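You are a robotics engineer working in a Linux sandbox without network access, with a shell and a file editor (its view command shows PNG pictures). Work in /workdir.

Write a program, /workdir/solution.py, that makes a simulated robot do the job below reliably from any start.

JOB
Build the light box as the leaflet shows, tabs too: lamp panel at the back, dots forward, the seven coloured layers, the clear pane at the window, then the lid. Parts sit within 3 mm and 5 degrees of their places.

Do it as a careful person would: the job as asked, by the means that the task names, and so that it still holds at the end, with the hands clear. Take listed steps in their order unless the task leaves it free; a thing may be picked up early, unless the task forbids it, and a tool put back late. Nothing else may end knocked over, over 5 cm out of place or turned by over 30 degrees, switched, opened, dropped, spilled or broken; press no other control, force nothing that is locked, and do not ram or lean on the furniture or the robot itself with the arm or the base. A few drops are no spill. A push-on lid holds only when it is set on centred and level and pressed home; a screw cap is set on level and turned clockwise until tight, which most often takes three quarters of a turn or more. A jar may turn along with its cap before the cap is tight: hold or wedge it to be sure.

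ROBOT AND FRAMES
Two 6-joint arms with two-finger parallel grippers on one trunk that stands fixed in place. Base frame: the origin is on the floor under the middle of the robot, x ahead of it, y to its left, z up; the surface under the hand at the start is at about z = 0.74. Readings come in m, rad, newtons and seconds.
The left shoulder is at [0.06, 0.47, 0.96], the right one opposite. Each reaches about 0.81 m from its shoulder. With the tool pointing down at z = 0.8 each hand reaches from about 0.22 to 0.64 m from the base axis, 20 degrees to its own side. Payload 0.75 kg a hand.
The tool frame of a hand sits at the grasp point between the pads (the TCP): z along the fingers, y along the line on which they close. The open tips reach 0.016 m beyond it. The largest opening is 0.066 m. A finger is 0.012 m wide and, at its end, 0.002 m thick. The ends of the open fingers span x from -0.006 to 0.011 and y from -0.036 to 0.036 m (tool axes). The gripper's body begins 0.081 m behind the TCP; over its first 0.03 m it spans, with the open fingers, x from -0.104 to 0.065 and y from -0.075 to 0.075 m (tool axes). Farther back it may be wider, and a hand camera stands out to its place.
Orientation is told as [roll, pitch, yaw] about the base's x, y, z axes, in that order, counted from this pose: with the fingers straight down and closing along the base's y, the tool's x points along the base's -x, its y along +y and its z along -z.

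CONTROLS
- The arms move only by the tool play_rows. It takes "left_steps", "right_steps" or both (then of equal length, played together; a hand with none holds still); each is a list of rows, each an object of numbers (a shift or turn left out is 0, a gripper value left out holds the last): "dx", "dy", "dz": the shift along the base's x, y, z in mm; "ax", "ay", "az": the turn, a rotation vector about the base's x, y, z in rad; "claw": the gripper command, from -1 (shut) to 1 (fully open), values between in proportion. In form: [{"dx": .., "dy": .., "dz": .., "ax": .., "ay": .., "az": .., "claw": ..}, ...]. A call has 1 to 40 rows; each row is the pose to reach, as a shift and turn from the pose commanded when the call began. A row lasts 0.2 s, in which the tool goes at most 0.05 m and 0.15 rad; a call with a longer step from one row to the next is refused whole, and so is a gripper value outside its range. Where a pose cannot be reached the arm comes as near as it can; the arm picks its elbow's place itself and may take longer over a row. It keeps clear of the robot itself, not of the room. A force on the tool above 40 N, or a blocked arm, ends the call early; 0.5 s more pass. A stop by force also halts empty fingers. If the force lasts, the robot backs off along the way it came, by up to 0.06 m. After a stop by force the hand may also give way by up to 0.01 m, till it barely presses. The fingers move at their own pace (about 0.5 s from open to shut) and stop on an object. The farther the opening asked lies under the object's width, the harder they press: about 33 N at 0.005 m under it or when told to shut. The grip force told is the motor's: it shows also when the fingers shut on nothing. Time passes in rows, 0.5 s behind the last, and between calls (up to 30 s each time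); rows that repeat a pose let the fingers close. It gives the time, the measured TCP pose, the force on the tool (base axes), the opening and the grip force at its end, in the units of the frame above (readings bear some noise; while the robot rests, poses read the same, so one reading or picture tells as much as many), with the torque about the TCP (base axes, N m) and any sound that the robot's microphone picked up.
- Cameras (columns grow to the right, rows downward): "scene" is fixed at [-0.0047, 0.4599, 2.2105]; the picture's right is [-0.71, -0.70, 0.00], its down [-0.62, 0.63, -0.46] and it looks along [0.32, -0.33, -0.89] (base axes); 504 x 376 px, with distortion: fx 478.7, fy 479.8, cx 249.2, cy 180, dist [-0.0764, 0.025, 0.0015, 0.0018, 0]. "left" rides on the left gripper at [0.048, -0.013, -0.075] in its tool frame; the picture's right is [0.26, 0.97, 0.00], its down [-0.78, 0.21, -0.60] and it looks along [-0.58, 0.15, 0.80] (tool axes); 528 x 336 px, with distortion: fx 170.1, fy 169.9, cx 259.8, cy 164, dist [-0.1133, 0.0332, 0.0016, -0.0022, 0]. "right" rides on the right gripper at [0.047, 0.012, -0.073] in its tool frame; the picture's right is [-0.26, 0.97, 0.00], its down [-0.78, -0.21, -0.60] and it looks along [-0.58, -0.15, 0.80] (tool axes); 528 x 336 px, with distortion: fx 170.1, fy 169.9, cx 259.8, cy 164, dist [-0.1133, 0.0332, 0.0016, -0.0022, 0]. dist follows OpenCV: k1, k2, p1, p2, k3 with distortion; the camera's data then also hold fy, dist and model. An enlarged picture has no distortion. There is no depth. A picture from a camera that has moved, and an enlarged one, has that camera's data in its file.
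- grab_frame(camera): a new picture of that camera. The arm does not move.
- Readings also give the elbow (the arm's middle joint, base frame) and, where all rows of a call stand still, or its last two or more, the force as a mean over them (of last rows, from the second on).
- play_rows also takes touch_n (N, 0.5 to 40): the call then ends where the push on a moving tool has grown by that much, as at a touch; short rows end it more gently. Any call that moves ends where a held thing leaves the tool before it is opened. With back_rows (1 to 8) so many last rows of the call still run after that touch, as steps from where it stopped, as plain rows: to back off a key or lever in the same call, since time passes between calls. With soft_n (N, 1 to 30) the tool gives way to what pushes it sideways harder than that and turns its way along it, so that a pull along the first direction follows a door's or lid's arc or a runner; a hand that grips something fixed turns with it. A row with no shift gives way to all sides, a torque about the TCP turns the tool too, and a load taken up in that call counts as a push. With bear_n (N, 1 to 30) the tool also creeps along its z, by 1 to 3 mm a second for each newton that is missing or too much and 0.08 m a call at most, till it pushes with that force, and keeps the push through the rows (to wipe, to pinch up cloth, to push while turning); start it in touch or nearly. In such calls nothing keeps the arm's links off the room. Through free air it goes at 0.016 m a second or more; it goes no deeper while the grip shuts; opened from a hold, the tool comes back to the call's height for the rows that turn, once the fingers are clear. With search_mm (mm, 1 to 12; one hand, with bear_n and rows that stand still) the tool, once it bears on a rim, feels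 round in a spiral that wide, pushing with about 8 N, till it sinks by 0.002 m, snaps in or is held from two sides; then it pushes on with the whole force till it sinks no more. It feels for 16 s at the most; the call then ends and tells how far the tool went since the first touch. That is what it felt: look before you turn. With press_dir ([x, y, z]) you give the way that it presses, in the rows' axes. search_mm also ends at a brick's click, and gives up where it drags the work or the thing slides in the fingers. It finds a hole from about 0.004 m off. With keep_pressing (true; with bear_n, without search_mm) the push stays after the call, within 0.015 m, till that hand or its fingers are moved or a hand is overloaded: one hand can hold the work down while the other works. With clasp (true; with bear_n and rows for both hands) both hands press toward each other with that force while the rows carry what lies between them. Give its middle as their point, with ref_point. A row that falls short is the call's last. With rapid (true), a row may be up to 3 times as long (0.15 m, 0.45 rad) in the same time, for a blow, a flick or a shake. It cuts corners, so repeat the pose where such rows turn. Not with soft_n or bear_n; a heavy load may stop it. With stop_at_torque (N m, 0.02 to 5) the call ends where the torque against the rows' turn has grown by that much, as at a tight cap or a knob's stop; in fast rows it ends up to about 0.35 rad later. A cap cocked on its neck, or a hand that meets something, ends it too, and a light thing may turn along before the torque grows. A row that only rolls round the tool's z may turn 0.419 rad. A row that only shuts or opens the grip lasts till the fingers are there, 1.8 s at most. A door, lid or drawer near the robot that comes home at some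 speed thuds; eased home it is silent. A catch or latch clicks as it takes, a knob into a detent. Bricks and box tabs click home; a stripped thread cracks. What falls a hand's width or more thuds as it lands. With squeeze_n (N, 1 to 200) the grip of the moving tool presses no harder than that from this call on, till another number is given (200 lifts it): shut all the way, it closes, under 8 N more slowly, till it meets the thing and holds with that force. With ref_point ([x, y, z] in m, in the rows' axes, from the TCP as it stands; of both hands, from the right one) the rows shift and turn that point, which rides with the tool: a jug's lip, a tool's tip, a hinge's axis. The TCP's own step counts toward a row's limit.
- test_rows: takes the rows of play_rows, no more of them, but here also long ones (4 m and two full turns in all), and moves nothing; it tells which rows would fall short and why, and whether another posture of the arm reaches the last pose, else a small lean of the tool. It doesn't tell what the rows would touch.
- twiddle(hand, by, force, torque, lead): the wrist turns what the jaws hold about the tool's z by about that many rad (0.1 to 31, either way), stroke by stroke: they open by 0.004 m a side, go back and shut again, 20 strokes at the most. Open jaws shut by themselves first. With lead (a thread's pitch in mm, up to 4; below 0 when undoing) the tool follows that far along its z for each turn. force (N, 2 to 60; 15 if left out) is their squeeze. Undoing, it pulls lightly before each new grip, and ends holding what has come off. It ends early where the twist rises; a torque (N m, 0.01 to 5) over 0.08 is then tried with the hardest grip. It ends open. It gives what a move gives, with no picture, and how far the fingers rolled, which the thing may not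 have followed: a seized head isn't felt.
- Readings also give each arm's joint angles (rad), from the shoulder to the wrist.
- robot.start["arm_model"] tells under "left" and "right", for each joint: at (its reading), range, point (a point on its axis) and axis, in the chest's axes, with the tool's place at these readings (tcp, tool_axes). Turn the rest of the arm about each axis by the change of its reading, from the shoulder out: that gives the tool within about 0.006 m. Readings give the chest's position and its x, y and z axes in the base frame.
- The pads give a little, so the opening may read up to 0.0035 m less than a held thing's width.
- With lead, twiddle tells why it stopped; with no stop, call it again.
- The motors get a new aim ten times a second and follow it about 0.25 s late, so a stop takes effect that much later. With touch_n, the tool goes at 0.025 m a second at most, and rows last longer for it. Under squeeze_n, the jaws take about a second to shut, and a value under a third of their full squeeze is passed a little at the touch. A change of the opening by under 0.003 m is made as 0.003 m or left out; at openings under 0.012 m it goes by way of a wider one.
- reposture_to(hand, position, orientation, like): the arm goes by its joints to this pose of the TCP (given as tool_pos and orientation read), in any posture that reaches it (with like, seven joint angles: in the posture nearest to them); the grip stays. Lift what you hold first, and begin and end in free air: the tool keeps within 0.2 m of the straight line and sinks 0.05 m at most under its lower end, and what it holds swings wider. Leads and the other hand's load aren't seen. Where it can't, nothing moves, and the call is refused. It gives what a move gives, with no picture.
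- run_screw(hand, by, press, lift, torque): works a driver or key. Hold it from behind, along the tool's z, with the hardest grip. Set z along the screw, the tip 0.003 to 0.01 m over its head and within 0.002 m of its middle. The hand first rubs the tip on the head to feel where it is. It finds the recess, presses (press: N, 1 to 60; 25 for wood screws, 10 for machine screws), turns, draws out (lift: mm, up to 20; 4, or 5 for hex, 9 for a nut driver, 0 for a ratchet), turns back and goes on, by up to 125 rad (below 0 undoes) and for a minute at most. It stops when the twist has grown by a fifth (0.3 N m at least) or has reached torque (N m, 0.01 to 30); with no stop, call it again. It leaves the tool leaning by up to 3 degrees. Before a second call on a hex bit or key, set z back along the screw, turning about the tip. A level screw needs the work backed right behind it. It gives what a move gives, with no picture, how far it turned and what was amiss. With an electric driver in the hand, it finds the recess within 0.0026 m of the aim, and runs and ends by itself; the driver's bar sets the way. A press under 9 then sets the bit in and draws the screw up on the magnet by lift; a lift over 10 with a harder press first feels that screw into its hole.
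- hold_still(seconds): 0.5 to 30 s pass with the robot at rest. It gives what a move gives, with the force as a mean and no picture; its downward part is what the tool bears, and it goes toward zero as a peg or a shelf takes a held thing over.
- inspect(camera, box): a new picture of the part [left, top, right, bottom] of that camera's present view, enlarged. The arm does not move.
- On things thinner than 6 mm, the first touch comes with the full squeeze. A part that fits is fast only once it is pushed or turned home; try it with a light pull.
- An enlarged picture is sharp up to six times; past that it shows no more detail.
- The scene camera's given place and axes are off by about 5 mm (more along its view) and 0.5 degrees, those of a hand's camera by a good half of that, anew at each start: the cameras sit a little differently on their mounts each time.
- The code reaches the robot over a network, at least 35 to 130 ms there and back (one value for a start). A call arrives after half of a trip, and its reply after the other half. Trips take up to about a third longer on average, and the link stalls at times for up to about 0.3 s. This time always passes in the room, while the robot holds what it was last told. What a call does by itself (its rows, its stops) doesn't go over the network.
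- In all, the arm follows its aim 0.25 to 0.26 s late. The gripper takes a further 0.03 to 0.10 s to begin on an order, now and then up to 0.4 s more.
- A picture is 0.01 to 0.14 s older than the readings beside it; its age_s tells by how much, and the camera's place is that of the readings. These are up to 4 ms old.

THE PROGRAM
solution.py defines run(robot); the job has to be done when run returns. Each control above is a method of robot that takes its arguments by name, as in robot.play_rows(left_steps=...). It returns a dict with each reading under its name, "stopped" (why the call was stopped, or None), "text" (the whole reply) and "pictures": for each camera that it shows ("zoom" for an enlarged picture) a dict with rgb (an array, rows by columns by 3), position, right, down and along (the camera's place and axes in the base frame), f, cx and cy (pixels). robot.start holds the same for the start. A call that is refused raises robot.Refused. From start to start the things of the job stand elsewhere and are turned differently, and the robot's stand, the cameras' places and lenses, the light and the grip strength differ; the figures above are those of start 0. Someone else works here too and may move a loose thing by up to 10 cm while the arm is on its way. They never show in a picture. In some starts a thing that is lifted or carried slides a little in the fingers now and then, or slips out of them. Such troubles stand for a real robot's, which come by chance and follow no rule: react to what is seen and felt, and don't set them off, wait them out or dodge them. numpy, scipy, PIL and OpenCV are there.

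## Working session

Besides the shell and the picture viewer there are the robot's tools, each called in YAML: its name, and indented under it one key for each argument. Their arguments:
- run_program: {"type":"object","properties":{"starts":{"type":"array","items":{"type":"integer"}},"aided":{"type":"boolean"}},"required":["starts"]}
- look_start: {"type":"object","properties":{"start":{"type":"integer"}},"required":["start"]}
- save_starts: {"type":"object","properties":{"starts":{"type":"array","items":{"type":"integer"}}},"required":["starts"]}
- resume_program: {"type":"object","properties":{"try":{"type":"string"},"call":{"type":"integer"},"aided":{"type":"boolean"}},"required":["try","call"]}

Start 0 reads:
t: 0.0
left_tool_pos: [0.3264, 0.7153, 1.0289]
left_orientation: [-0.019, 0.022, 0.003]
left_ft_force: [-0.1, 0.6, 0.0]
left_wrist_torque: [0.0, -0.05, 0.02]
left_opening: 0.0659
left_grip_force: 0.1
left_joint angles: [-0.744, 0.033, 0.0, 1.635, -0.002, 1.503, -0.74]
left_elbow: [0.111, 0.5169, 1.2578]
right_tool_pos: [0.3244, -0.1387, 0.9886]
right_orientation: [-0.012, 0.009, 0.005]
right_ft_force: [0.5, 0.0, 0.2]
right_wrist_torque: [0.01, 0.03, -0.05]
right_opening: 0.0659
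right_grip_force: 0.1
right_joint angles: [0.897, 0.244, 0.0, 1.487, 0.0, 1.424, 0.892]
right_elbow: [0.141, -0.3681, 1.2369]
chest position: [0.0, -0.0001, 0.9599]
chest axes: [[1.0, 0.0004, 0.0], [-0.0004, 1.0, 0.0], [0.0, 0.0, 1.0]]
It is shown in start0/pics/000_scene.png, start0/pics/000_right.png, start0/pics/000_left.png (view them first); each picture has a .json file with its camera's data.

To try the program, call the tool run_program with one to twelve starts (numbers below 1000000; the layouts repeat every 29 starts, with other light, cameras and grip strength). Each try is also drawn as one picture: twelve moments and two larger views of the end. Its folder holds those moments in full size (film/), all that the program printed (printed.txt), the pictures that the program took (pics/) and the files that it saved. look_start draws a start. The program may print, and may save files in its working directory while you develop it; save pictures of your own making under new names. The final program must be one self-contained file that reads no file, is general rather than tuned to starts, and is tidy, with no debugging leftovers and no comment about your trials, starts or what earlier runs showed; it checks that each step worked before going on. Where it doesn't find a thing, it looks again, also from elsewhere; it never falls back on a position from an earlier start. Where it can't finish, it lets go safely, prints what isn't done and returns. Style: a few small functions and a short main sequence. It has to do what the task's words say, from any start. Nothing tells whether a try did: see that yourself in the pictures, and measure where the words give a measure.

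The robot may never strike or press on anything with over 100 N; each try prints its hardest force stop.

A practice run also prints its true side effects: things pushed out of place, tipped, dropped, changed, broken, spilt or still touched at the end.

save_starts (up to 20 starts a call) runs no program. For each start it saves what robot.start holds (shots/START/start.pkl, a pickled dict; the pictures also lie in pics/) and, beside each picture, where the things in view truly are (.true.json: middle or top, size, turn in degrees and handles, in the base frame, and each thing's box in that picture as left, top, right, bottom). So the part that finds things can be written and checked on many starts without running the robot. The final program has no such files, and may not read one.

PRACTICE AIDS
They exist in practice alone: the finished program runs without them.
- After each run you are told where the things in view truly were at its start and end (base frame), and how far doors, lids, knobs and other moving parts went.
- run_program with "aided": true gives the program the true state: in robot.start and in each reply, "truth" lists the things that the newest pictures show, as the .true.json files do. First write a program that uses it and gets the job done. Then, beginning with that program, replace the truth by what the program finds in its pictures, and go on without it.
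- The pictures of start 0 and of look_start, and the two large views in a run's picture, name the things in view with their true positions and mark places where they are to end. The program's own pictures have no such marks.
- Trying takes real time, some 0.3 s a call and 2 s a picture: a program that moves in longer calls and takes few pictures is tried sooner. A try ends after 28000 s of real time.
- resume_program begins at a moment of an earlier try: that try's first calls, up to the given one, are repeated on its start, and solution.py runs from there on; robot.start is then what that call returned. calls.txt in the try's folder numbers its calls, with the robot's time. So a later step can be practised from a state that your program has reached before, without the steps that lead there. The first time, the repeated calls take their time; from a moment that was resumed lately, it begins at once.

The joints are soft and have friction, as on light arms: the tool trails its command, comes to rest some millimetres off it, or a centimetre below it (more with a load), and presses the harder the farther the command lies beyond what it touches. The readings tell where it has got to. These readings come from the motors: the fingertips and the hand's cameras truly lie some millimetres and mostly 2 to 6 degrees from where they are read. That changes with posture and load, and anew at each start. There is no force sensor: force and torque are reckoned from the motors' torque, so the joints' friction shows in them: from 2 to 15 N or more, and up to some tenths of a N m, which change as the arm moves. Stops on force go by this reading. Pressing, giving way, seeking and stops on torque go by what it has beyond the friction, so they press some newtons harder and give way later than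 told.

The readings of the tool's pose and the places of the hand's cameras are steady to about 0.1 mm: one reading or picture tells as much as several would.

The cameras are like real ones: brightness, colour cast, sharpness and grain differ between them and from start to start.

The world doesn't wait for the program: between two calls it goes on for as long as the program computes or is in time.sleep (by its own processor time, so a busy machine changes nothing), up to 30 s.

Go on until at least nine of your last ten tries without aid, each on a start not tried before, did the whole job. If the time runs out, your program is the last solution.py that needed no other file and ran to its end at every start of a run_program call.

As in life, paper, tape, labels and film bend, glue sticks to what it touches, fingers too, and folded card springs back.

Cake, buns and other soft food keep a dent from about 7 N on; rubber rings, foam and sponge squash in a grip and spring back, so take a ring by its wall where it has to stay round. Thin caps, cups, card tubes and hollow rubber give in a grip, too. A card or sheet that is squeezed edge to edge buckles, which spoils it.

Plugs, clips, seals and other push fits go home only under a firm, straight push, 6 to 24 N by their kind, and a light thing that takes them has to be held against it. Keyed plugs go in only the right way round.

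```bash
cd /workdir; ls -laR . | head -50; cat start0/pics/*.json; nproc; free -g; python3 -c "import cv2, scipy, numpy; print(cv2.__version__, scipy.__version__, numpy.__version__)"
```

```text
.:
total 16
drwxr-xr-x  4 agent agent 4096 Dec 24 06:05 .
drwxr-xr-x 22 root  root  4096 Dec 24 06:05 ..
drwxr-xr-x  2 agent agent 4096 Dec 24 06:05 pics
drwxr-xr-x  3 agent agent 4096 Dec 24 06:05 start0

./pics:
total 8
drwxr-xr-x 2 agent agent 4096 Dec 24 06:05 .
drwxr-xr-x 4 agent agent 4096 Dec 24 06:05 ..

./start0:
total 12
drwxr-xr-x 3 agent agent 4096 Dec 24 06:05 .
drwxr-xr-x 4 agent agent 4096 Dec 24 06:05 ..
drwxr-xr-x 2 agent agent 4096 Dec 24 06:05 pics

./start0/pics:
total 824
drwxr-xr-x 2 agent agent   4096 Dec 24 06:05 .
drwxr-xr-x 3 agent agent   4096 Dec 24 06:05 ..
-rw-r--r-- 1 agent agent    275 Jan  1  1970 000_left.json
-rw-r--r-- 1 agent agent 277351 Jan  1  1970 000_left.png
-rw-r--r-- 1 agent agent    278 Jan  1  1970 000_right.json
-rw-r--r-- 1 agent agent 238331 Jan  1  1970 000_right.png
-rw-r--r-- 1 agent agent    274 Jan  1  1970 000_scene.json
-rw-r--r-- 1 agent agent 302354 Jan  1  1970 000_scene.png
{"position": [0.28, 0.7032, 1.1043], "right": [-0.2599, 0.9655, -0.0135], "down": [0.7873, 0.2201, 0.576], "along": [0.5591, 0.1391, -0.8173], "f": 170.1, "cx": 259.8, "cy": 164.0, "fy": 169.9, "dist": [-0.1133, 0.0332, 0.0016, -0.0022, 0], "model": "radial", "age_s": 0.026}{"position": [0.2785, -0.126, 1.0613], "right": [0.2513, 0.9678, -0.0141], "down": [0.7814, -0.1942, 0.5931], "along": [0.5712, -0.1601, -0.805], "f": 170.1, "cx": 259.8, "cy": 164.0, "fy": 169.9, "dist": [-0.1133, 0.0332, 0.0016, -0.0022, 0], "model": "radial", "age_s": 0.032}{"position": [-0.0047, 0.4599, 2.2105], "right": [-0.7128, -0.7014, 0.0], "down": [-0.6229, 0.633, -0.4598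], "along": [0.3225, -0.3277, -0.888], "f": 478.7, "cx": 249.2, "cy": 180.0, "fy": 479.8, "dist": [-0.0764, 0.025, 0.0015, 0.0018, 0], "model": "radial", "age_s": 0.07}2
               total        used        free      shared  buff/cache   available
Mem:               3           0           3           0           0           3
Swap:              0           0           0
4.12.0 1.16.1 2.3.5
```

View /workdir/start0/pics/000_scene.png

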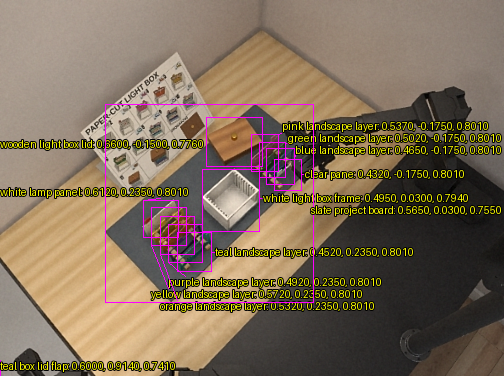

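View /workdir/start0/pics/000_right.png

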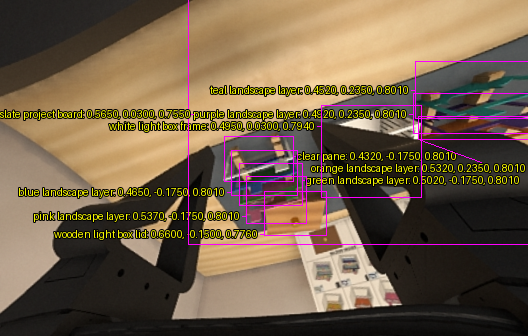

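View /workdir/start0/pics/000_left.png

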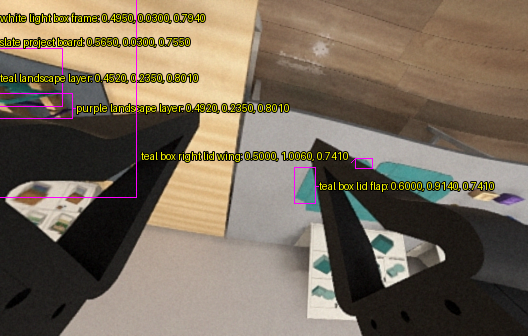

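save_starts:
  starts: [0,1,2,3,4,5,6,7,8,9,10,11,12,13,14,15,16,17,18,19]

```text
shots/0: start.pkl, pics/000_scene.true.json, pics/000_right.true.json, pics/000_left.true.json
shots/1: start.pkl, pics/000_scene.true.json, pics/000_right.true.json, pics/000_left.true.json
shots/2: start.pkl, pics/000_scene.true.json, pics/000_right.true.json, pics/000_left.true.json
shots/3: start.pkl, pics/000_scene.true.json, pics/000_right.true.json, pics/000_left.true.json
shots/4: start.pkl, pics/000_scene.true.json, pics/000_right.true.json, pics/000_left.true.json
shots/5: start.pkl, pics/000_scene.true.json, pics/000_right.true.json, pics/000_left.true.json
shots/6: start.pkl, pics/000_scene.true.json, pics/000_right.true.json, pics/000_left.true.json
shots/7: start.pkl, pics/000_scene.true.json, pics/000_right.true.json, pics/000_left.true.json
shots/8: start.pkl, pics/000_scene.true.json, pics/000_right.true.json, pics/000_left.true.json
shots/9: start.pkl, pics/000_scene.true.json, pics/000_right.true.json, pics/000_left.true.json
shots/10: start.pkl, pics/000_scene.true.json, pics/000_right.true.json, pics/000_left.true.json
shots/11: start.pkl, pics/000_scene.true.json, pics/000_right.true.json, pics/000_left.true.json
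shots/12: start.pkl, pics/000_scene.true.json, pics/000_right.true.json, pics/000_left.true.json
shots/13: start.pkl, pics/000_scene.true.json, pics/000_right.true.json, pics/000_left.true.json
shots/14: start.pkl, pics/000_scene.true.json, pics/000_right.true.json, pics/000_left.true.json
shots/15: start.pkl, pics/000_scene.true.json, pics/000_right.true.json, pics/000_left.true.json
shots/16: start.pkl, pics/000_scene.true.json, pics/000_right.true.json, pics/000_left.true.json
shots/17: start.pkl, pics/000_scene.true.json, pics/000_right.true.json, pics/000_left.true.json
shots/18: start.pkl, pics/000_scene.true.json, pics/000_right.true.json, pics/000_left.true.json
shots/19: start.pkl, pics/000_scene.true.json, pics/000_right.true.json, pics/000_left.true.json
```

look_start:
  start: 1

```text
t: 0.0
left_tool_pos: [0.3145, 0.1619, 1.0959]
left_orientation: [0.011, 0.009, -0.002]
left_ft_force: [0.7, 0.3, -0.3]
left_wrist_torque: [0.01, 0.0, -0.01]
left_opening: 0.0661
left_grip_force: 0.0
left_joint angles: [0.88, 0.161, 0.0, 1.246, 0.0, 1.749, 0.876]
left_elbow: [0.1282, 0.388, 1.247]
right_tool_pos: [0.3302, -0.1227, 0.9883]
right_orientation: [-0.012, 0.01, 0.005]
right_ft_force: [0.3, -0.3, -0.5]
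right_wrist_torque: [0.02, -0.03, -0.03]
right_opening: 0.0661
right_grip_force: 0.1
right_joint angles: [0.909, 0.3, 0.0, 1.407, 0.002, 1.449, 0.902]
right_elbow: [0.1501, -0.355, 1.229]
chest position: [-0.0001, 0.0, 0.9599]
chest axes: [[1.0, 0.0004, 0.0], [-0.0004, 1.0, 0.0], [0.0, 0.0, 1.0]]
pictures: runs/002_start1/pics/000_scene.png, runs/002_start1/pics/000_right.png, runs/002_start1/pics/000_left.png
```

```bash
cd /workdir; python3 -c "
import pickle,pprint
d=pickle.load(open('shots/0/start.pkl','rb'))
for k,v in d.items():
    if k=='pictures':
        for c,p in v.items(): print(c,{a:(b if a!='rgb' else b.shape) for a,b in p.items()})
    else: print(k,':',v)
"; cat shots/0/pics/000_scene.true.json; ls shots/0/pics runs/*/*
```

```text
stopped : None
text : t: 0.0
left_tool_pos: [0.3264, 0.7153, 1.0289]
left_orientation: [-0.019, 0.022, 0.003]
left_ft_force: [-0.1, 0.6, 0.0]
left_wrist_torque: [0.0, -0.05, 0.02]
left_opening: 0.0659
left_grip_force: 0.1
left_joint angles: [-0.744, 0.033, 0.0, 1.635, -0.002, 1.503, -0.74]
left_elbow: [0.111, 0.5169, 1.2578]
right_tool_pos: [0.3244, -0.1387, 0.9886]
right_orientation: [-0.012, 0.009, 0.005]
right_ft_force: [0.5, 0.0, 0.2]
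right_wrist_torque: [0.01, 0.03, -0.05]
right_opening: 0.0659
right_grip_force: 0.1
right_joint angles: [0.897, 0.244, 0.0, 1.487, 0.0, 1.424, 0.892]
right_elbow: [0.141, -0.3681, 1.2369]
chest position: [0.0, -0.0001, 0.9599]
chest axes: [[1.0, 0.0004, 0.0], [-0.0004, 1.0, 0.0], [0.0, 0.0, 1.0]]
t : 0.0
left_tool_pos : [0.3264, 0.7153, 1.0289]
left_orientation : [-0.019, 0.022, 0.003]
left_ft_force : [-0.1, 0.6, 0.0]
left_wrist_torque : [0.0, -0.05, 0.02]
left_opening : 0.0659
left_grip_force : 0.1
left_joint angles : [-0.744, 0.033, 0.0, 1.635, -0.002, 1.503, -0.74]
left_elbow : [0.111, 0.5169, 1.2578]
right_tool_pos : [0.3244, -0.1387, 0.9886]
right_orientation : [-0.012, 0.009, 0.005]
right_ft_force : [0.5, 0.0, 0.2]
right_wrist_torque : [0.01, 0.03, -0.05]
right_opening : 0.0659
right_grip_force : 0.1
right_joint angles : [0.897, 0.244, 0.0, 1.487, 0.0, 1.424, 0.892]
right_elbow : [0.141, -0.3681, 1.2369]
chest position : [0.0, -0.0001, 0.9599]
chest axes : [[1.0, 0.0004, 0.0], [-0.0004, 1.0, 0.0], [0.0, 0.0, 1.0]]
scene {'position': array([-0.0047,  0.4599,  2.2105]), 'right': array([-0.7128, -0.7014,  0.    ]), 'down': array([-0.6229,  0.633 , -0.4598]), 'along': array([ 0.3225, -0.3277, -0.888 ]), 'f': 478.7, 'cx': 249.2, 'cy': 180.0, 'fy': 479.8, 'dist': array([-0.0764,  0.025 ,  0.0015,  0.0018,  0.    ]), 'model': 'radial', 'age_s': 0.07, 'rgb': (376, 504, 3)}
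right {'position': array([ 0.2785, -0.126 ,  1.0613]), 'right': array([ 0.2513,  0.9678, -0.0141]), 'down': array([ 0.7814, -0.1942,  0.5931]), 'along': array([ 0.5712, -0.1601, -0.805 ]), 'f': 170.1, 'cx': 259.8, 'cy': 164.0, 'fy': 169.9, 'dist': array([-0.1133,  0.0332,  0.0016, -0.0022,  0.    ]), 'model': 'radial', 'age_s': 0.032, 'rgb': (336, 528, 3)}
left {'position': array([0.28  , 0.7032, 1.1043]), 'right': array([-0.2599,  0.9655, -0.0135]), 'down': array([0.7873, 0.2201, 0.576 ]), 'along': array([ 0.5591,  0.1391, -0.8173]), 'f': 170.1, 'cx': 259.8, 'cy': 164.0, 'fy': 169.9, 'dist': array([-0.1133,  0.0332,  0.0016, -0.0022,  0.    ]), 'model': 'radial', 'age_s': 0.026, 'rgb': (336, 528, 3)}
arm_model : {'left': {'at': [-0.74299, 0.03351, 0.0, 1.63555, -0.00122, 1.5022, -0.74072], 'range': [[-3.05433, 3.05433], [-1.81514, 1.22173], [0.0, 0.0], [0.03491, 3.10669], [-3.05433, 3.05433], [-1.8326, 2.19911], [-3.05433, 3.05433]], 'point': [[0.06, 0.47, -0.048], [0.06, 0.47, 0.0], [0.06, 0.47, 0.0], [0.1112, 0.5171, 0.2978], [0.2578, 0.6517, 0.2782], [0.3311, 0.719, 0.2684], [0.3287, 0.717, 0.1637]], 'axis': [[0.0, 0.0, -1.0], [-0.6765, 0.7364, 0.0], [0.0, 0.0, 0.0], [-0.6765, 0.7364, 0.0], [-0.7329, -0.6732, 0.098], [-0.6764, 0.7365, 0.0012], [0.0226, 0.0191, 0.9996]], 'slides': [False, False, False, False, False, False, False], 'tcp': [0.3267, 0.7152, 0.0688], 'tool_axes': [[-0.9998, -0.0027, 0.0219], [-0.0031, 0.9998, -0.019], [-0.0218, -0.0191, -0.9996]]}, 'right': {'at': [0.89762, 0.2447, 0.0, 1.48772, -0.00017, 1.42401, 0.89256], 'range': [[-3.05433, 3.05433], [-1.81514, 1.22173], [0.0, 0.0], [0.03491, 3.10669], [-3.05433, 3.05433], [-1.8326, 2.19911], [-3.05433, 3.05433]], 'point': [[0.06, -0.47, -0.0481], [0.06, -0.47, 0.0], [0.06, -0.47, 0.0], [0.1413, -0.368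, 0.2766], [0.2644, -0.2137, 0.2444], [0.3259, -0.1365, 0.2283], [0.325, -0.1377, 0.1236]], 'axis': [[0.0, 0.0, 1.0], [-0.7819, 0.6235, 0.0], [0.0, 0.0, 0.0], [-0.7819, 0.6235, 0.0], [0.6153, 0.7716, -0.1611], [-0.7819, 0.6234, -0.0003], [-0.0091, -0.0118, -0.9999]], 'slides': [False, False, False, False, False, False, False], 'tcp': [0.3242, -0.1389, 0.0286], 'tool_axes': [[-1.0, -0.0042, 0.0084], [-0.0043, 0.9999, -0.0118], [-0.0083, -0.0118, -0.9999]]}}
{"time_s": 0.0, "things": [{"name": "clear pane", "centre": [0.432, -0.175, 0.801], "size": [0.13, 0.002, 0.107], "yaw": -90.0, "tilt": 2, "foot_top_z": [0.748, 0.855], "box": [274, 159, 301, 190]}, {"name": "purple landscape layer", "centre": [0.492, 0.235, 0.801], "size": [0.13, 0.002, 0.107], "yaw": -90.0, "tilt": 2, "foot_top_z": [0.748, 0.855], "box": [168, 224, 202, 262]}, {"name": "blue landscape layer", "centre": [0.465, -0.175, 0.801], "size": [0.13, 0.002, 0.107], "yaw": -90.0, "tilt": 0, "foot_top_z": [0.748, 0.855], "box": [266, 148, 294, 184]}, {"name": "teal landscape layer", "centre": [0.452, 0.235, 0.801], "size": [0.13, 0.002, 0.107], "yaw": -90.0, "tilt": 2, "foot_top_z": [0.748, 0.855], "box": [177, 232, 211, 271]}, {"name": "green landscape layer", "centre": [0.502, -0.175, 0.801], "size": [0.13, 0.002, 0.107], "yaw": -90.0, "tilt": 2, "foot_top_z": [0.748, 0.855], "box": [259, 142, 285, 177]}, {"name": "yellow landscape layer", "centre": [0.572, 0.235, 0.801], "size": [0.13, 0.002, 0.107], "yaw": -90.0, "tilt": 2, "foot_top_z": [0.748, 0.855], "box": [151, 207, 186, 245]}, {"name": "orange landscape layer", "centre": [0.532, 0.235, 0.801], "size": [0.13, 0.002, 0.107], "yaw": -90.0, "tilt": 2, "foot_top_z": [0.748, 0.855], "box": [160, 216, 194, 254]}, {"name": "pink landscape layer", "centre": [0.537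, -0.175, 0.801], "size": [0.13, 0.002, 0.107], "yaw": -90.0, "tilt": 2, "foot_top_z": [0.748, 0.855], "box": [251, 134, 278, 171]}, {"name": "white lamp panel", "centre": [0.612, 0.235, 0.801], "size": [0.13, 0.002, 0.107], "yaw": -90.0, "tilt": 2, "foot_top_z": [0.748, 0.855], "box": [143, 200, 178, 237]}, {"name": "wooden light box lid", "centre": [0.66, -0.15, 0.776], "size": [0.155, 0.124, 0.057], "yaw": 75.0, "tilt": 0, "foot_top_z": [0.748, 0.805], "box": [206, 117, 262, 166]}, {"name": "white light box frame", "centre": [0.495, 0.03, 0.794], "size": [0.145, 0.114, 0.093], "yaw": -90.0, "tilt": 0, "foot_top_z": [0.748, 0.841], "box": [202, 169, 259, 231]}, {"name": "slate project board", "centre": [0.565, 0.03, 0.755], "size": [0.72, 0.33, 0.03], "yaw": -90.0, "tilt": 0, "foot_top_z": [0.74, 0.77], "box": [105, 104, 313, 302]}, {"name": "teal box right lid wing", "centre": [0.5, 1.006, 0.741], "handles": [[0.489, 0.996, 0.741]], "moves": "turns", "axis": [0.0, 1.0, 0.0], "pivot": [0.518, 1.009, 0.741], "now": 0.0, "shut_open": [90.0, 0.0]}, {"name": "teal box lid flap", "centre": [0.6, 0.914, 0.741], "handles": [[0.6, 0.903, 0.741]], "moves": "turns", "axis": [-1.0, 0.0, 0.0], "pivot": [0.6, 0.932, 0.741], "now": 0.0, "shut_open": [90.0, 0.0], "box": [-13, 360, 0, 377]}]}runs/002_start1/pics:
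000_left.json
000_left.png
000_right.json
000_right.png
000_scene.json
000_scene.png

shots/0/pics:
000_left.json
000_left.png
000_left.true.json
000_right.json
000_right.png
000_right.true.json
000_scene.json
000_scene.png
000_scene.true.json
```

View /workdir/runs/002_start1/pics/000_scene.png

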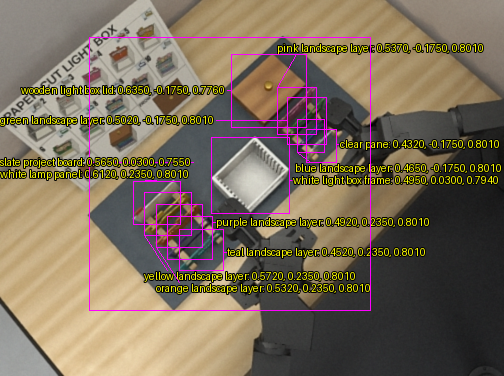

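```bash
cd /workdir; python3 -c "
import json,pickle
for s in range(20):
    d=json.load(open(f'shots/{s}/pics/000_scene.true.json'))
    st=pickle.load(open(f'shots/{s}/start.pkl','rb'))
    print('---',s, st['left_tool_pos'], st['right_tool_pos'], st['chest position'], st['pictures']['scene']['position'], st['pictures']['scene']['f'], st['pictures']['left']['f'], st['pictures']['left']['rgb'].shape)
    print('  '+' | '.join(f\"{t['name'].replace(' landscape layer','').replace('light box ','')} {t['centre'][0]:.3f},{t['centre'][1]:.3f},{t['centre'][2]:.3f} {t.get('yaw')} t{t.get('tilt')}\" for t in d['things']))
"
```

```text
--- 0 [0.3264, 0.7153, 1.0289] [0.3244, -0.1387, 0.9886] [0.0, -0.0001, 0.9599] [-0.0047  0.4599  2.2105] 478.7 170.1 (336, 528, 3)
  clear pane 0.432,-0.175,0.801 -90.0 t2 | purple 0.492,0.235,0.801 -90.0 t2 | blue 0.465,-0.175,0.801 -90.0 t0 | teal 0.452,0.235,0.801 -90.0 t2 | green 0.502,-0.175,0.801 -90.0 t2 | yellow 0.572,0.235,0.801 -90.0 t2 | orange 0.532,0.235,0.801 -90.0 t2 | pink 0.537,-0.175,0.801 -90.0 t2 | white lamp panel 0.612,0.235,0.801 -90.0 t2 | wooden lid 0.660,-0.150,0.776 75.0 t0 | white frame 0.495,0.030,0.794 -90.0 t0 | slate project board 0.565,0.030,0.755 -90.0 t0 | teal box right lid wing 0.500,1.006,0.741 None tNone | teal box lid flap 0.600,0.914,0.741 None tNone
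--- 1 [0.3145, 0.1619, 1.0959] [0.3302, -0.1227, 0.9883] [-0.0001, 0.0, 0.9599] [0.3244 0.1888 1.8107] 425.5 170.1 (336, 528, 3)
  clear pane 0.432,-0.175,0.801 -90.0 t2 | purple 0.492,0.235,0.801 -90.0 t2 | blue 0.465,-0.175,0.801 -90.0 t0 | teal 0.452,0.235,0.801 -90.0 t2 | green 0.502,-0.175,0.801 -90.0 t2 | yellow 0.572,0.235,0.801 -90.0 t2 | orange 0.532,0.235,0.801 -90.0 t2 | pink 0.537,-0.175,0.801 -90.0 t2 | white lamp panel 0.612,0.235,0.801 -90.0 t2 | wooden lid 0.635,-0.175,0.776 -90.0 t0 | white frame 0.495,0.030,0.794 -90.0 t0 | slate project board 0.565,0.030,0.755 -90.0 t0
--- 2 [0.3698, 0.659, 1.0435] [0.3927, -0.2878, 1.0202] [-0.0, 0.0, 0.9599] [0.2409 0.4259 1.8894] 478.7 170.1 (336, 528, 3)
  clear pane 0.432,-0.275,0.801 -90.0 t2 | purple 0.492,0.135,0.801 -90.0 t2 | blue 0.465,-0.275,0.801 -90.0 t0 | teal 0.452,0.135,0.801 -90.0 t2 | green 0.502,-0.275,0.801 -90.0 t2 | yellow 0.572,0.135,0.801 -90.0 t2 | orange 0.532,0.135,0.801 -90.0 t2 | pink 0.537,-0.275,0.801 -90.0 t2 | white lamp panel 0.612,0.135,0.801 -90.0 t2 | wooden lid 0.662,-0.195,0.776 -99.0 t0 | white frame 0.495,-0.070,0.794 -90.0 t0 | slate project board 0.565,-0.070,0.755 -90.0 t0 | teal box lid flap 0.600,0.814,0.741 None tNone | teal box right lid wing 0.501,0.905,0.741 None tNone
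--- 3 [0.3261, 0.7147, 1.0106] [0.3136, -0.162, 1.0507] [-0.0001, -0.0, 0.9601] [0.2827 0.1859 1.8933] 469.7 170.1 (336, 528, 3)
  clear pane 0.432,-0.175,0.801 -90.0 t2 | purple 0.492,0.235,0.801 -90.0 t2 | blue 0.465,-0.175,0.801 -90.0 t0 | teal 0.452,0.235,0.801 -90.0 t2 | green 0.502,-0.175,0.801 -90.0 t2 | yellow 0.572,0.235,0.801 -90.0 t2 | orange 0.532,0.235,0.801 -90.0 t2 | pink 0.537,-0.175,0.801 -90.0 t2 | white lamp panel 0.612,0.235,0.801 -90.0 t2 | wooden lid 0.668,-0.072,0.776 -18.0 t0 | white frame 0.495,0.030,0.794 -90.0 t0 | teal box lid flap 0.600,0.914,0.741 None tNone | slate project board 0.565,0.030,0.755 -90.0 t0
--- 4 [0.3257, 0.715, 0.9794] [0.3251, -0.1364, 0.9887] [0.0001, 0.0, 0.96] [0.2079 0.264  1.8734] 478.7 170.1 (336, 528, 3)
  clear pane 0.432,-0.175,0.801 -90.0 t2 | purple 0.492,0.235,0.801 -90.0 t2 | blue 0.465,-0.175,0.801 -90.0 t0 | teal 0.452,0.235,0.801 -90.0 t2 | green 0.502,-0.175,0.801 -90.0 t2 | yellow 0.572,0.235,0.801 -90.0 t2 | orange 0.532,0.235,0.801 -90.0 t2 | pink 0.537,-0.175,0.801 -90.0 t2 | white lamp panel 0.612,0.235,0.801 -90.0 t2 | wooden lid 0.672,-0.085,0.776 -175.0 t0 | white frame 0.495,0.030,0.794 -90.0 t0 | slate project board 0.565,0.030,0.755 -90.0 t0 | teal box lid flap 0.600,0.914,0.741 None tNone
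--- 5 [0.3271, 0.7162, 1.0607] [0.327, -0.1324, 1.0501] [0.0001, -0.0001, 0.9601] [0.2412 0.4076 1.8929] 478.7 170.1 (336, 528, 3)
  clear pane 0.432,-0.175,0.801 -90.0 t2 | purple 0.492,0.235,0.801 -90.0 t2 | blue 0.465,-0.175,0.801 -90.0 t0 | teal 0.452,0.235,0.801 -90.0 t2 | green 0.502,-0.175,0.801 -90.0 t2 | yellow 0.572,0.235,0.801 -90.0 t2 | orange 0.532,0.235,0.801 -90.0 t2 | pink 0.537,-0.175,0.801 -90.0 t2 | white lamp panel 0.612,0.235,0.801 -90.0 t2 | wooden lid 0.665,-0.102,0.776 34.0 t0 | white frame 0.495,0.030,0.794 -90.0 t0 | slate project board 0.565,0.030,0.755 -90.0 t0
--- 6 [0.3701, 0.1921, 1.0297] [0.3175, -0.1539, 1.0317] [-0.0001, -0.0001, 0.9599] [ 0.3074 -0.1746  1.779 ] 361.5 170.1 (336, 528, 3)
  clear pane 0.432,-0.175,0.801 -90.0 t2 | purple 0.492,0.235,0.801 -90.0 t2 | blue 0.465,-0.175,0.801 -90.0 t0 | teal 0.452,0.235,0.801 -90.0 t2 | green 0.502,-0.175,0.801 -90.0 t2 | yellow 0.572,0.235,0.801 -90.0 t2 | orange 0.532,0.235,0.801 -90.0 t2 | pink 0.537,-0.175,0.801 -90.0 t2 | white lamp panel 0.612,0.235,0.801 -90.0 t2 | wooden lid 0.649,-0.174,0.776 28.0 t0 | white frame 0.495,0.030,0.794 -90.0 t0 | slate project board 0.565,0.030,0.755 -90.0 t0
--- 7 [0.3257, 0.7142, 0.9791] [0.3294, -0.1264, 1.0528] [-0.0, 0.0001, 0.9599] [0.138  0.4097 1.8449] 478.7 170.1 (336, 528, 3)
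  clear pane 0.432,-0.175,0.801 -90.0 t2 | purple 0.492,0.235,0.801 -90.0 t2 | blue 0.465,-0.175,0.801 -90.0 t0 | teal 0.452,0.235,0.801 -90.0 t2 | green 0.502,-0.175,0.801 -90.0 t2 | yellow 0.572,0.235,0.801 -90.0 t2 | orange 0.532,0.235,0.801 -90.0 t2 | pink 0.537,-0.175,0.801 -90.0 t2 | white lamp panel 0.612,0.235,0.801 -90.0 t2 | wooden lid 0.657,-0.121,0.776 -178.0 t0 | white frame 0.495,0.030,0.794 -90.0 t0 | slate project board 0.565,0.030,0.755 -90.0 t0 | teal box lid flap 0.600,0.914,0.741 None tNone | teal box right lid wing 0.500,1.006,0.741 None tNone
--- 8 [0.311, 0.1668, 1.0813] [0.3118, -0.1662, 1.068] [-0.0001, -0.0, 0.9599] [0.1961 0.3081 2.0907] 478.7 170.1 (336, 528, 3)
  clear pane 0.432,-0.175,0.801 -90.0 t2 | purple 0.492,0.235,0.801 -90.0 t2 | blue 0.465,-0.175,0.801 -90.0 t0 | teal 0.452,0.235,0.801 -90.0 t2 | green 0.502,-0.175,0.801 -90.0 t2 | yellow 0.572,0.235,0.801 -90.0 t2 | orange 0.532,0.235,0.801 -90.0 t2 | pink 0.537,-0.175,0.801 -90.0 t2 | white lamp panel 0.612,0.235,0.801 -90.0 t2 | wooden lid 0.659,-0.172,0.776 -102.0 t0 | white frame 0.495,0.030,0.794 -90.0 t0 | slate project board 0.565,0.030,0.755 -90.0 t0
--- 9 [0.3258, 0.7148, 0.978] [0.3781, -0.1752, 0.9885] [0.0001, 0.0, 0.96] [0.2407 0.3931 1.9206] 478.7 170.1 (336, 528, 3)
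  clear pane 0.432,-0.175,0.801 -90.0 t2 | purple 0.492,0.235,0.801 -90.0 t2 | blue 0.465,-0.175,0.801 -90.0 t0 | teal 0.452,0.235,0.801 -90.0 t2 | green 0.502,-0.175,0.801 -90.0 t2 | yellow 0.572,0.235,0.801 -90.0 t2 | orange 0.532,0.235,0.801 -90.0 t2 | pink 0.537,-0.175,0.801 -90.0 t2 | white lamp panel 0.612,0.235,0.801 -90.0 t2 | wooden lid 0.623,-0.169,0.776 -81.0 t0 | white frame 0.495,0.030,0.794 -90.0 t0 | slate project board 0.565,0.030,0.755 -90.0 t0 | teal box lid flap 0.600,0.914,0.741 None tNone | teal box right lid wing 0.501,1.005,0.741 None tNone
--- 10 [0.326, 0.7143, 0.9781] [0.3177, -0.1535, 1.0397] [-0.0, 0.0, 0.9601] [0.0778 0.2345 1.8998] 394.1 170.1 (336, 528, 3)
  clear pane 0.432,-0.175,0.801 -90.0 t2 | purple 0.492,0.235,0.801 -90.0 t2 | blue 0.465,-0.175,0.801 -90.0 t0 | teal 0.452,0.235,0.801 -90.0 t2 | green 0.502,-0.175,0.801 -90.0 t2 | yellow 0.572,0.235,0.801 -90.0 t2 | orange 0.532,0.235,0.801 -90.0 t2 | pink 0.537,-0.175,0.801 -90.0 t2 | white lamp panel 0.612,0.235,0.801 -90.0 t2 | wooden lid 0.663,-0.155,0.776 -144.0 t0 | white frame 0.495,0.030,0.794 -90.0 t0 | teal box right lid wing 0.501,1.005,0.741 None tNone | teal box lid flap 0.600,0.914,0.741 None tNone | slate project board 0.565,0.030,0.755 -90.0 t0
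--- 11 [0.261, 0.1246, 1.0967] [0.3242, -0.1387, 0.9881] [0.0001, 0.0001, 0.9601] [ 0.1594 -0.1949  2.1147] 478.7 170.1 (336, 528, 3)
  clear pane 0.432,-0.175,0.801 -90.0 t2 | purple 0.492,0.235,0.801 -90.0 t2 | blue 0.465,-0.175,0.801 -90.0 t0 | teal 0.452,0.235,0.801 -90.0 t2 | green 0.502,-0.175,0.801 -90.0 t2 | yellow 0.572,0.235,0.801 -90.0 t2 | orange 0.532,0.235,0.801 -90.0 t2 | pink 0.537,-0.175,0.801 -90.0 t2 | white lamp panel 0.612,0.235,0.801 -90.0 t2 | wooden lid 0.660,-0.160,0.776 137.0 t0 | white frame 0.495,0.030,0.794 -90.0 t0 | slate project board 0.565,0.030,0.755 -90.0 t0
--- 12 [0.3739, 0.1851, 1.0197] [0.3309, -0.1217, 1.0528] [0.0, -0.0, 0.9602] [0.3778 0.5254 1.6238] 452.5 170.1 (336, 528, 3)
  clear pane 0.432,-0.175,0.801 -90.0 t2 | purple 0.492,0.235,0.801 -90.0 t2 | blue 0.465,-0.175,0.801 -90.0 t0 | teal 0.452,0.235,0.801 -90.0 t2 | green 0.502,-0.175,0.801 -90.0 t2 | yellow 0.572,0.235,0.801 -90.0 t2 | orange 0.532,0.235,0.801 -90.0 t2 | pink 0.537,-0.175,0.801 -90.0 t2 | white lamp panel 0.612,0.235,0.801 -90.0 t2 | wooden lid 0.633,-0.085,0.776 88.0 t0 | white frame 0.495,0.030,0.794 -90.0 t0 | slate project board 0.565,0.030,0.755 -90.0 t0
--- 13 [0.3269, 0.7145, 1.0163] [0.3294, -0.1253, 0.988] [-0.0001, -0.0001, 0.9601] [ 0.3347 -0.4605  1.6579] 360.9 170.1 (336, 528, 3)
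  clear pane 0.432,-0.175,0.801 -90.0 t2 | purple 0.492,0.235,0.801 -90.0 t2 | blue 0.465,-0.175,0.801 -90.0 t0 | teal 0.452,0.235,0.801 -90.0 t2 | green 0.502,-0.175,0.801 -90.0 t2 | yellow 0.572,0.235,0.801 -90.0 t2 | orange 0.532,0.235,0.801 -90.0 t2 | pink 0.537,-0.175,0.801 -90.0 t2 | white lamp panel 0.612,0.235,0.801 -90.0 t2 | wooden lid 0.658,-0.136,0.776 101.0 t0 | white frame 0.495,0.030,0.794 -90.0 t0 | slate project board 0.565,0.030,0.755 -90.0 t0 | teal box lid flap 0.600,0.914,0.741 None tNone | teal box right lid wing 0.501,1.005,0.741 None tNone
--- 14 [0.3124, 0.1647, 1.1051] [0.3792, -0.1732, 0.988] [0.0, 0.0001, 0.9601] [0.2989 0.1749 1.7568] 455.5 170.1 (336, 528, 3)
  clear pane 0.432,-0.175,0.801 -90.0 t2 | purple 0.492,0.235,0.801 -90.0 t2 | blue 0.465,-0.175,0.801 -90.0 t0 | teal 0.452,0.235,0.801 -90.0 t2 | green 0.502,-0.175,0.801 -90.0 t2 | yellow 0.572,0.235,0.801 -90.0 t2 | orange 0.532,0.235,0.801 -90.0 t2 | pink 0.537,-0.175,0.801 -90.0 t2 | white lamp panel 0.612,0.235,0.801 -90.0 t2 | wooden lid 0.635,-0.175,0.776 -90.0 t0 | white frame 0.495,0.030,0.794 -90.0 t0 | slate project board 0.565,0.030,0.755 -90.0 t0
--- 15 [0.3262, 0.7141, 0.9774] [0.3081, -0.1726, 1.0599] [-0.0, 0.0, 0.96] [0.022  0.2734 2.2369] 478.7 170.1 (336, 528, 3)
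  clear pane 0.432,-0.175,0.801 -90.0 t2 | purple 0.492,0.235,0.801 -90.0 t2 | blue 0.465,-0.175,0.801 -90.0 t0 | teal 0.452,0.235,0.801 -90.0 t2 | green 0.502,-0.175,0.801 -90.0 t2 | yellow 0.572,0.235,0.801 -90.0 t2 | orange 0.532,0.235,0.801 -90.0 t2 | pink 0.537,-0.175,0.801 -90.0 t2 | white lamp panel 0.612,0.235,0.801 -90.0 t2 | wooden lid 0.635,-0.175,0.776 -90.0 t0 | white frame 0.495,0.030,0.794 -90.0 t0 | teal box lid flap 0.600,0.914,0.741 None tNone
--- 16 [0.3264, 0.7146, 0.9807] [0.3241, -0.1381, 1.0175] [-0.0, 0.0002, 0.96] [ 0.1406 -0.342   1.7447] 442.5 170.1 (336, 528, 3)
  clear pane 0.432,-0.175,0.801 -90.0 t2 | purple 0.492,0.235,0.801 -90.0 t2 | blue 0.465,-0.175,0.801 -90.0 t0 | teal 0.452,0.235,0.801 -90.0 t2 | green 0.502,-0.175,0.801 -90.0 t2 | yellow 0.572,0.235,0.801 -90.0 t2 | orange 0.532,0.235,0.801 -90.0 t2 | pink 0.537,-0.175,0.801 -90.0 t2 | white lamp panel 0.612,0.235,0.801 -90.0 t2 | wooden lid 0.667,-0.171,0.776 -63.0 t0 | white frame 0.495,0.030,0.794 -90.0 t0 | slate project board 0.565,0.030,0.755 -90.0 t0 | teal box lid flap 0.600,0.914,0.741 None tNone | teal box right lid wing 0.501,1.005,0.741 None tNone
--- 17 [0.3804, 0.1711, 0.9883] [0.3294, -0.1264, 0.9889] [0.0, -0.0, 0.96] [0.304  0.2356 1.7465] 438.9 170.1 (336, 528, 3)
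  clear pane 0.432,-0.175,0.801 -90.0 t2 | purple 0.492,0.235,0.801 -90.0 t2 | blue 0.465,-0.175,0.801 -90.0 t0 | teal 0.452,0.235,0.801 -90.0 t2 | green 0.502,-0.175,0.801 -90.0 t2 | yellow 0.572,0.235,0.801 -90.0 t2 | orange 0.532,0.235,0.801 -90.0 t2 | pink 0.537,-0.175,0.801 -90.0 t2 | white lamp panel 0.612,0.235,0.801 -90.0 t2 | wooden lid 0.667,-0.105,0.776 66.0 t0 | white frame 0.495,0.030,0.794 -90.0 t0 | slate project board 0.565,0.030,0.755 -90.0 t0
--- 18 [0.3683, 0.6579, 0.9764] [0.3783, -0.3095, 1.0551] [-0.0001, -0.0, 0.96] [0.212  0.0672 1.8923] 478.7 170.1 (336, 528, 3)
  clear pane 0.432,-0.275,0.801 -90.0 t2 | purple 0.492,0.135,0.801 -90.0 t2 | blue 0.465,-0.275,0.801 -90.0 t0 | teal 0.452,0.135,0.801 -90.0 t2 | green 0.502,-0.275,0.801 -90.0 t2 | yellow 0.572,0.135,0.801 -90.0 t2 | orange 0.532,0.135,0.801 -90.0 t2 | pink 0.537,-0.275,0.801 -90.0 t2 | white lamp panel 0.612,0.135,0.801 -90.0 t2 | wooden lid 0.656,-0.165,0.776 13.0 t0 | teal box lid flap 0.600,0.814,0.741 None tNone | white frame 0.495,-0.070,0.794 -90.0 t0 | teal box lid 0.600,0.908,0.741 None tNone | slate project board 0.565,-0.070,0.755 -90.0 t0 | teal box right back ear 0.491,1.008,0.741 None tNone
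--- 19 [0.3263, 0.715, 0.9998] [0.3307, -0.1217, 0.9884] [0.0001, 0.0001, 0.9598] [ 0.1041 -0.3119  1.7483] 445.1 170.1 (336, 528, 3)
  clear pane 0.432,-0.175,0.801 -90.0 t2 | purple 0.492,0.235,0.801 -90.0 t2 | blue 0.465,-0.175,0.801 -90.0 t0 | teal 0.452,0.235,0.801 -90.0 t2 | green 0.502,-0.175,0.801 -90.0 t2 | yellow 0.572,0.235,0.801 -90.0 t2 | orange 0.532,0.235,0.801 -90.0 t2 | pink 0.537,-0.175,0.801 -90.0 t2 | white lamp panel 0.612,0.235,0.801 -90.0 t2 | wooden lid 0.701,-0.173,0.776 -92.0 t0 | white frame 0.495,0.030,0.794 -90.0 t0 | slate project board 0.565,0.030,0.755 -90.0 t0 | teal box right lid wing 0.500,1.006,0.741 None tNone | teal box lid flap 0.600,0.914,0.741 None tNone
```

```bash
cd /workdir; python3 -c "
import cv2,numpy as np
ims=[cv2.imread(f'shots/{s}/pics/000_scene.png') for s in range(12)]
ims=[cv2.resize(i,(504,376)) for i in ims]
cv2.imwrite('/tmp/a.png',np.vstack([np.hstack(ims[i*4:i*4+4]) for i in range(3)]))
"
```

```text
(no output)
```

View /tmp/a.png

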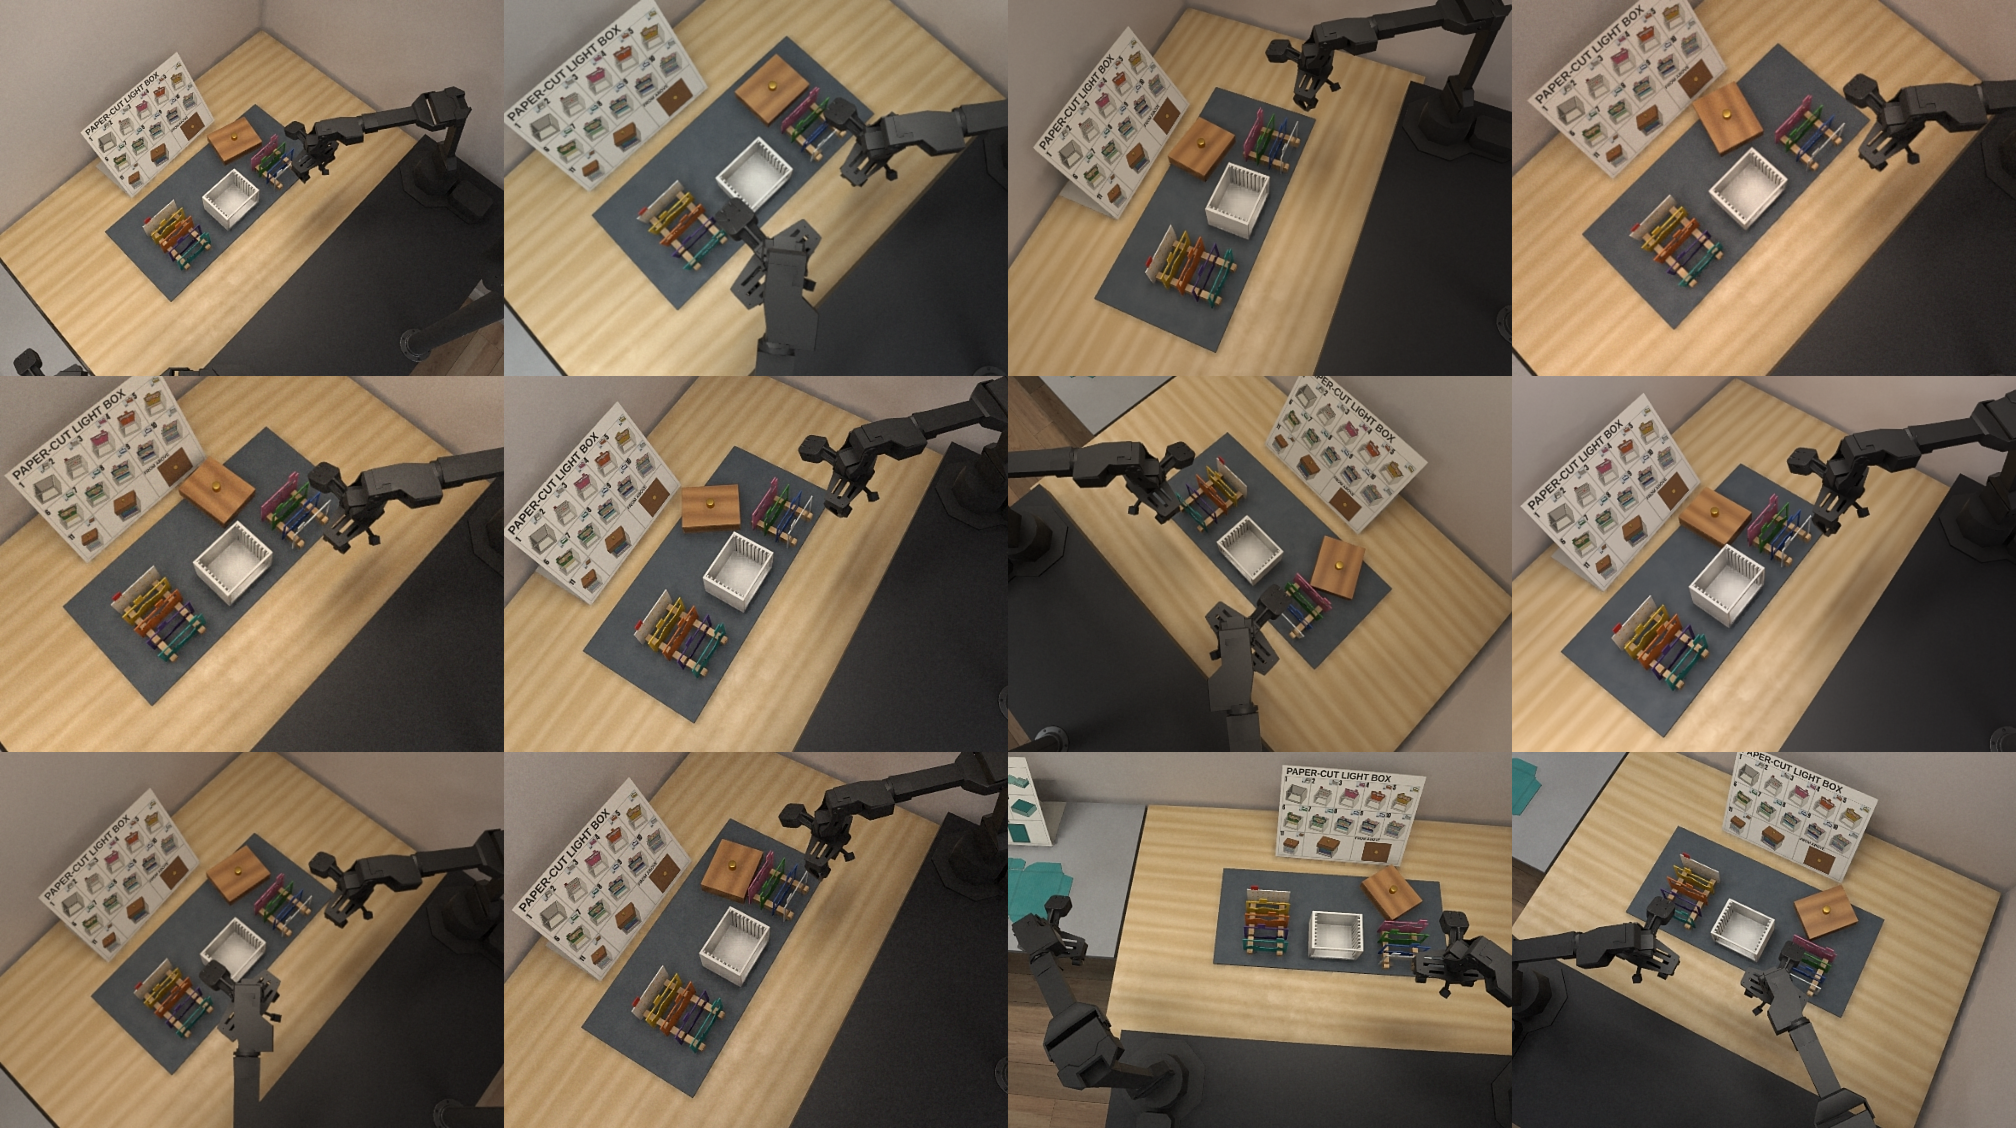

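```bash
cd /workdir; cat > solution.py <<'EOF'
import numpy as np, cv2
def run(robot):
    print([m for m in dir(robot) if not m.startswith('_')])
    boxes=[[265,8,420,120],[265,8,345,62],[335,12,420,66],[265,50,345,110],[335,55,420,115],[205,110,305,215],[285,145,375,215],[350,105,450,225]]
    for i,b in enumerate(boxes):
        r=robot.inspect(camera='scene',box=b)
        p=r['pictures']['zoom']
        print({k:(v if k!='rgb' else v.shape) for k,v in p.items()})
        print(r['text'][:300])
EOF
```

```text
(no output)
```

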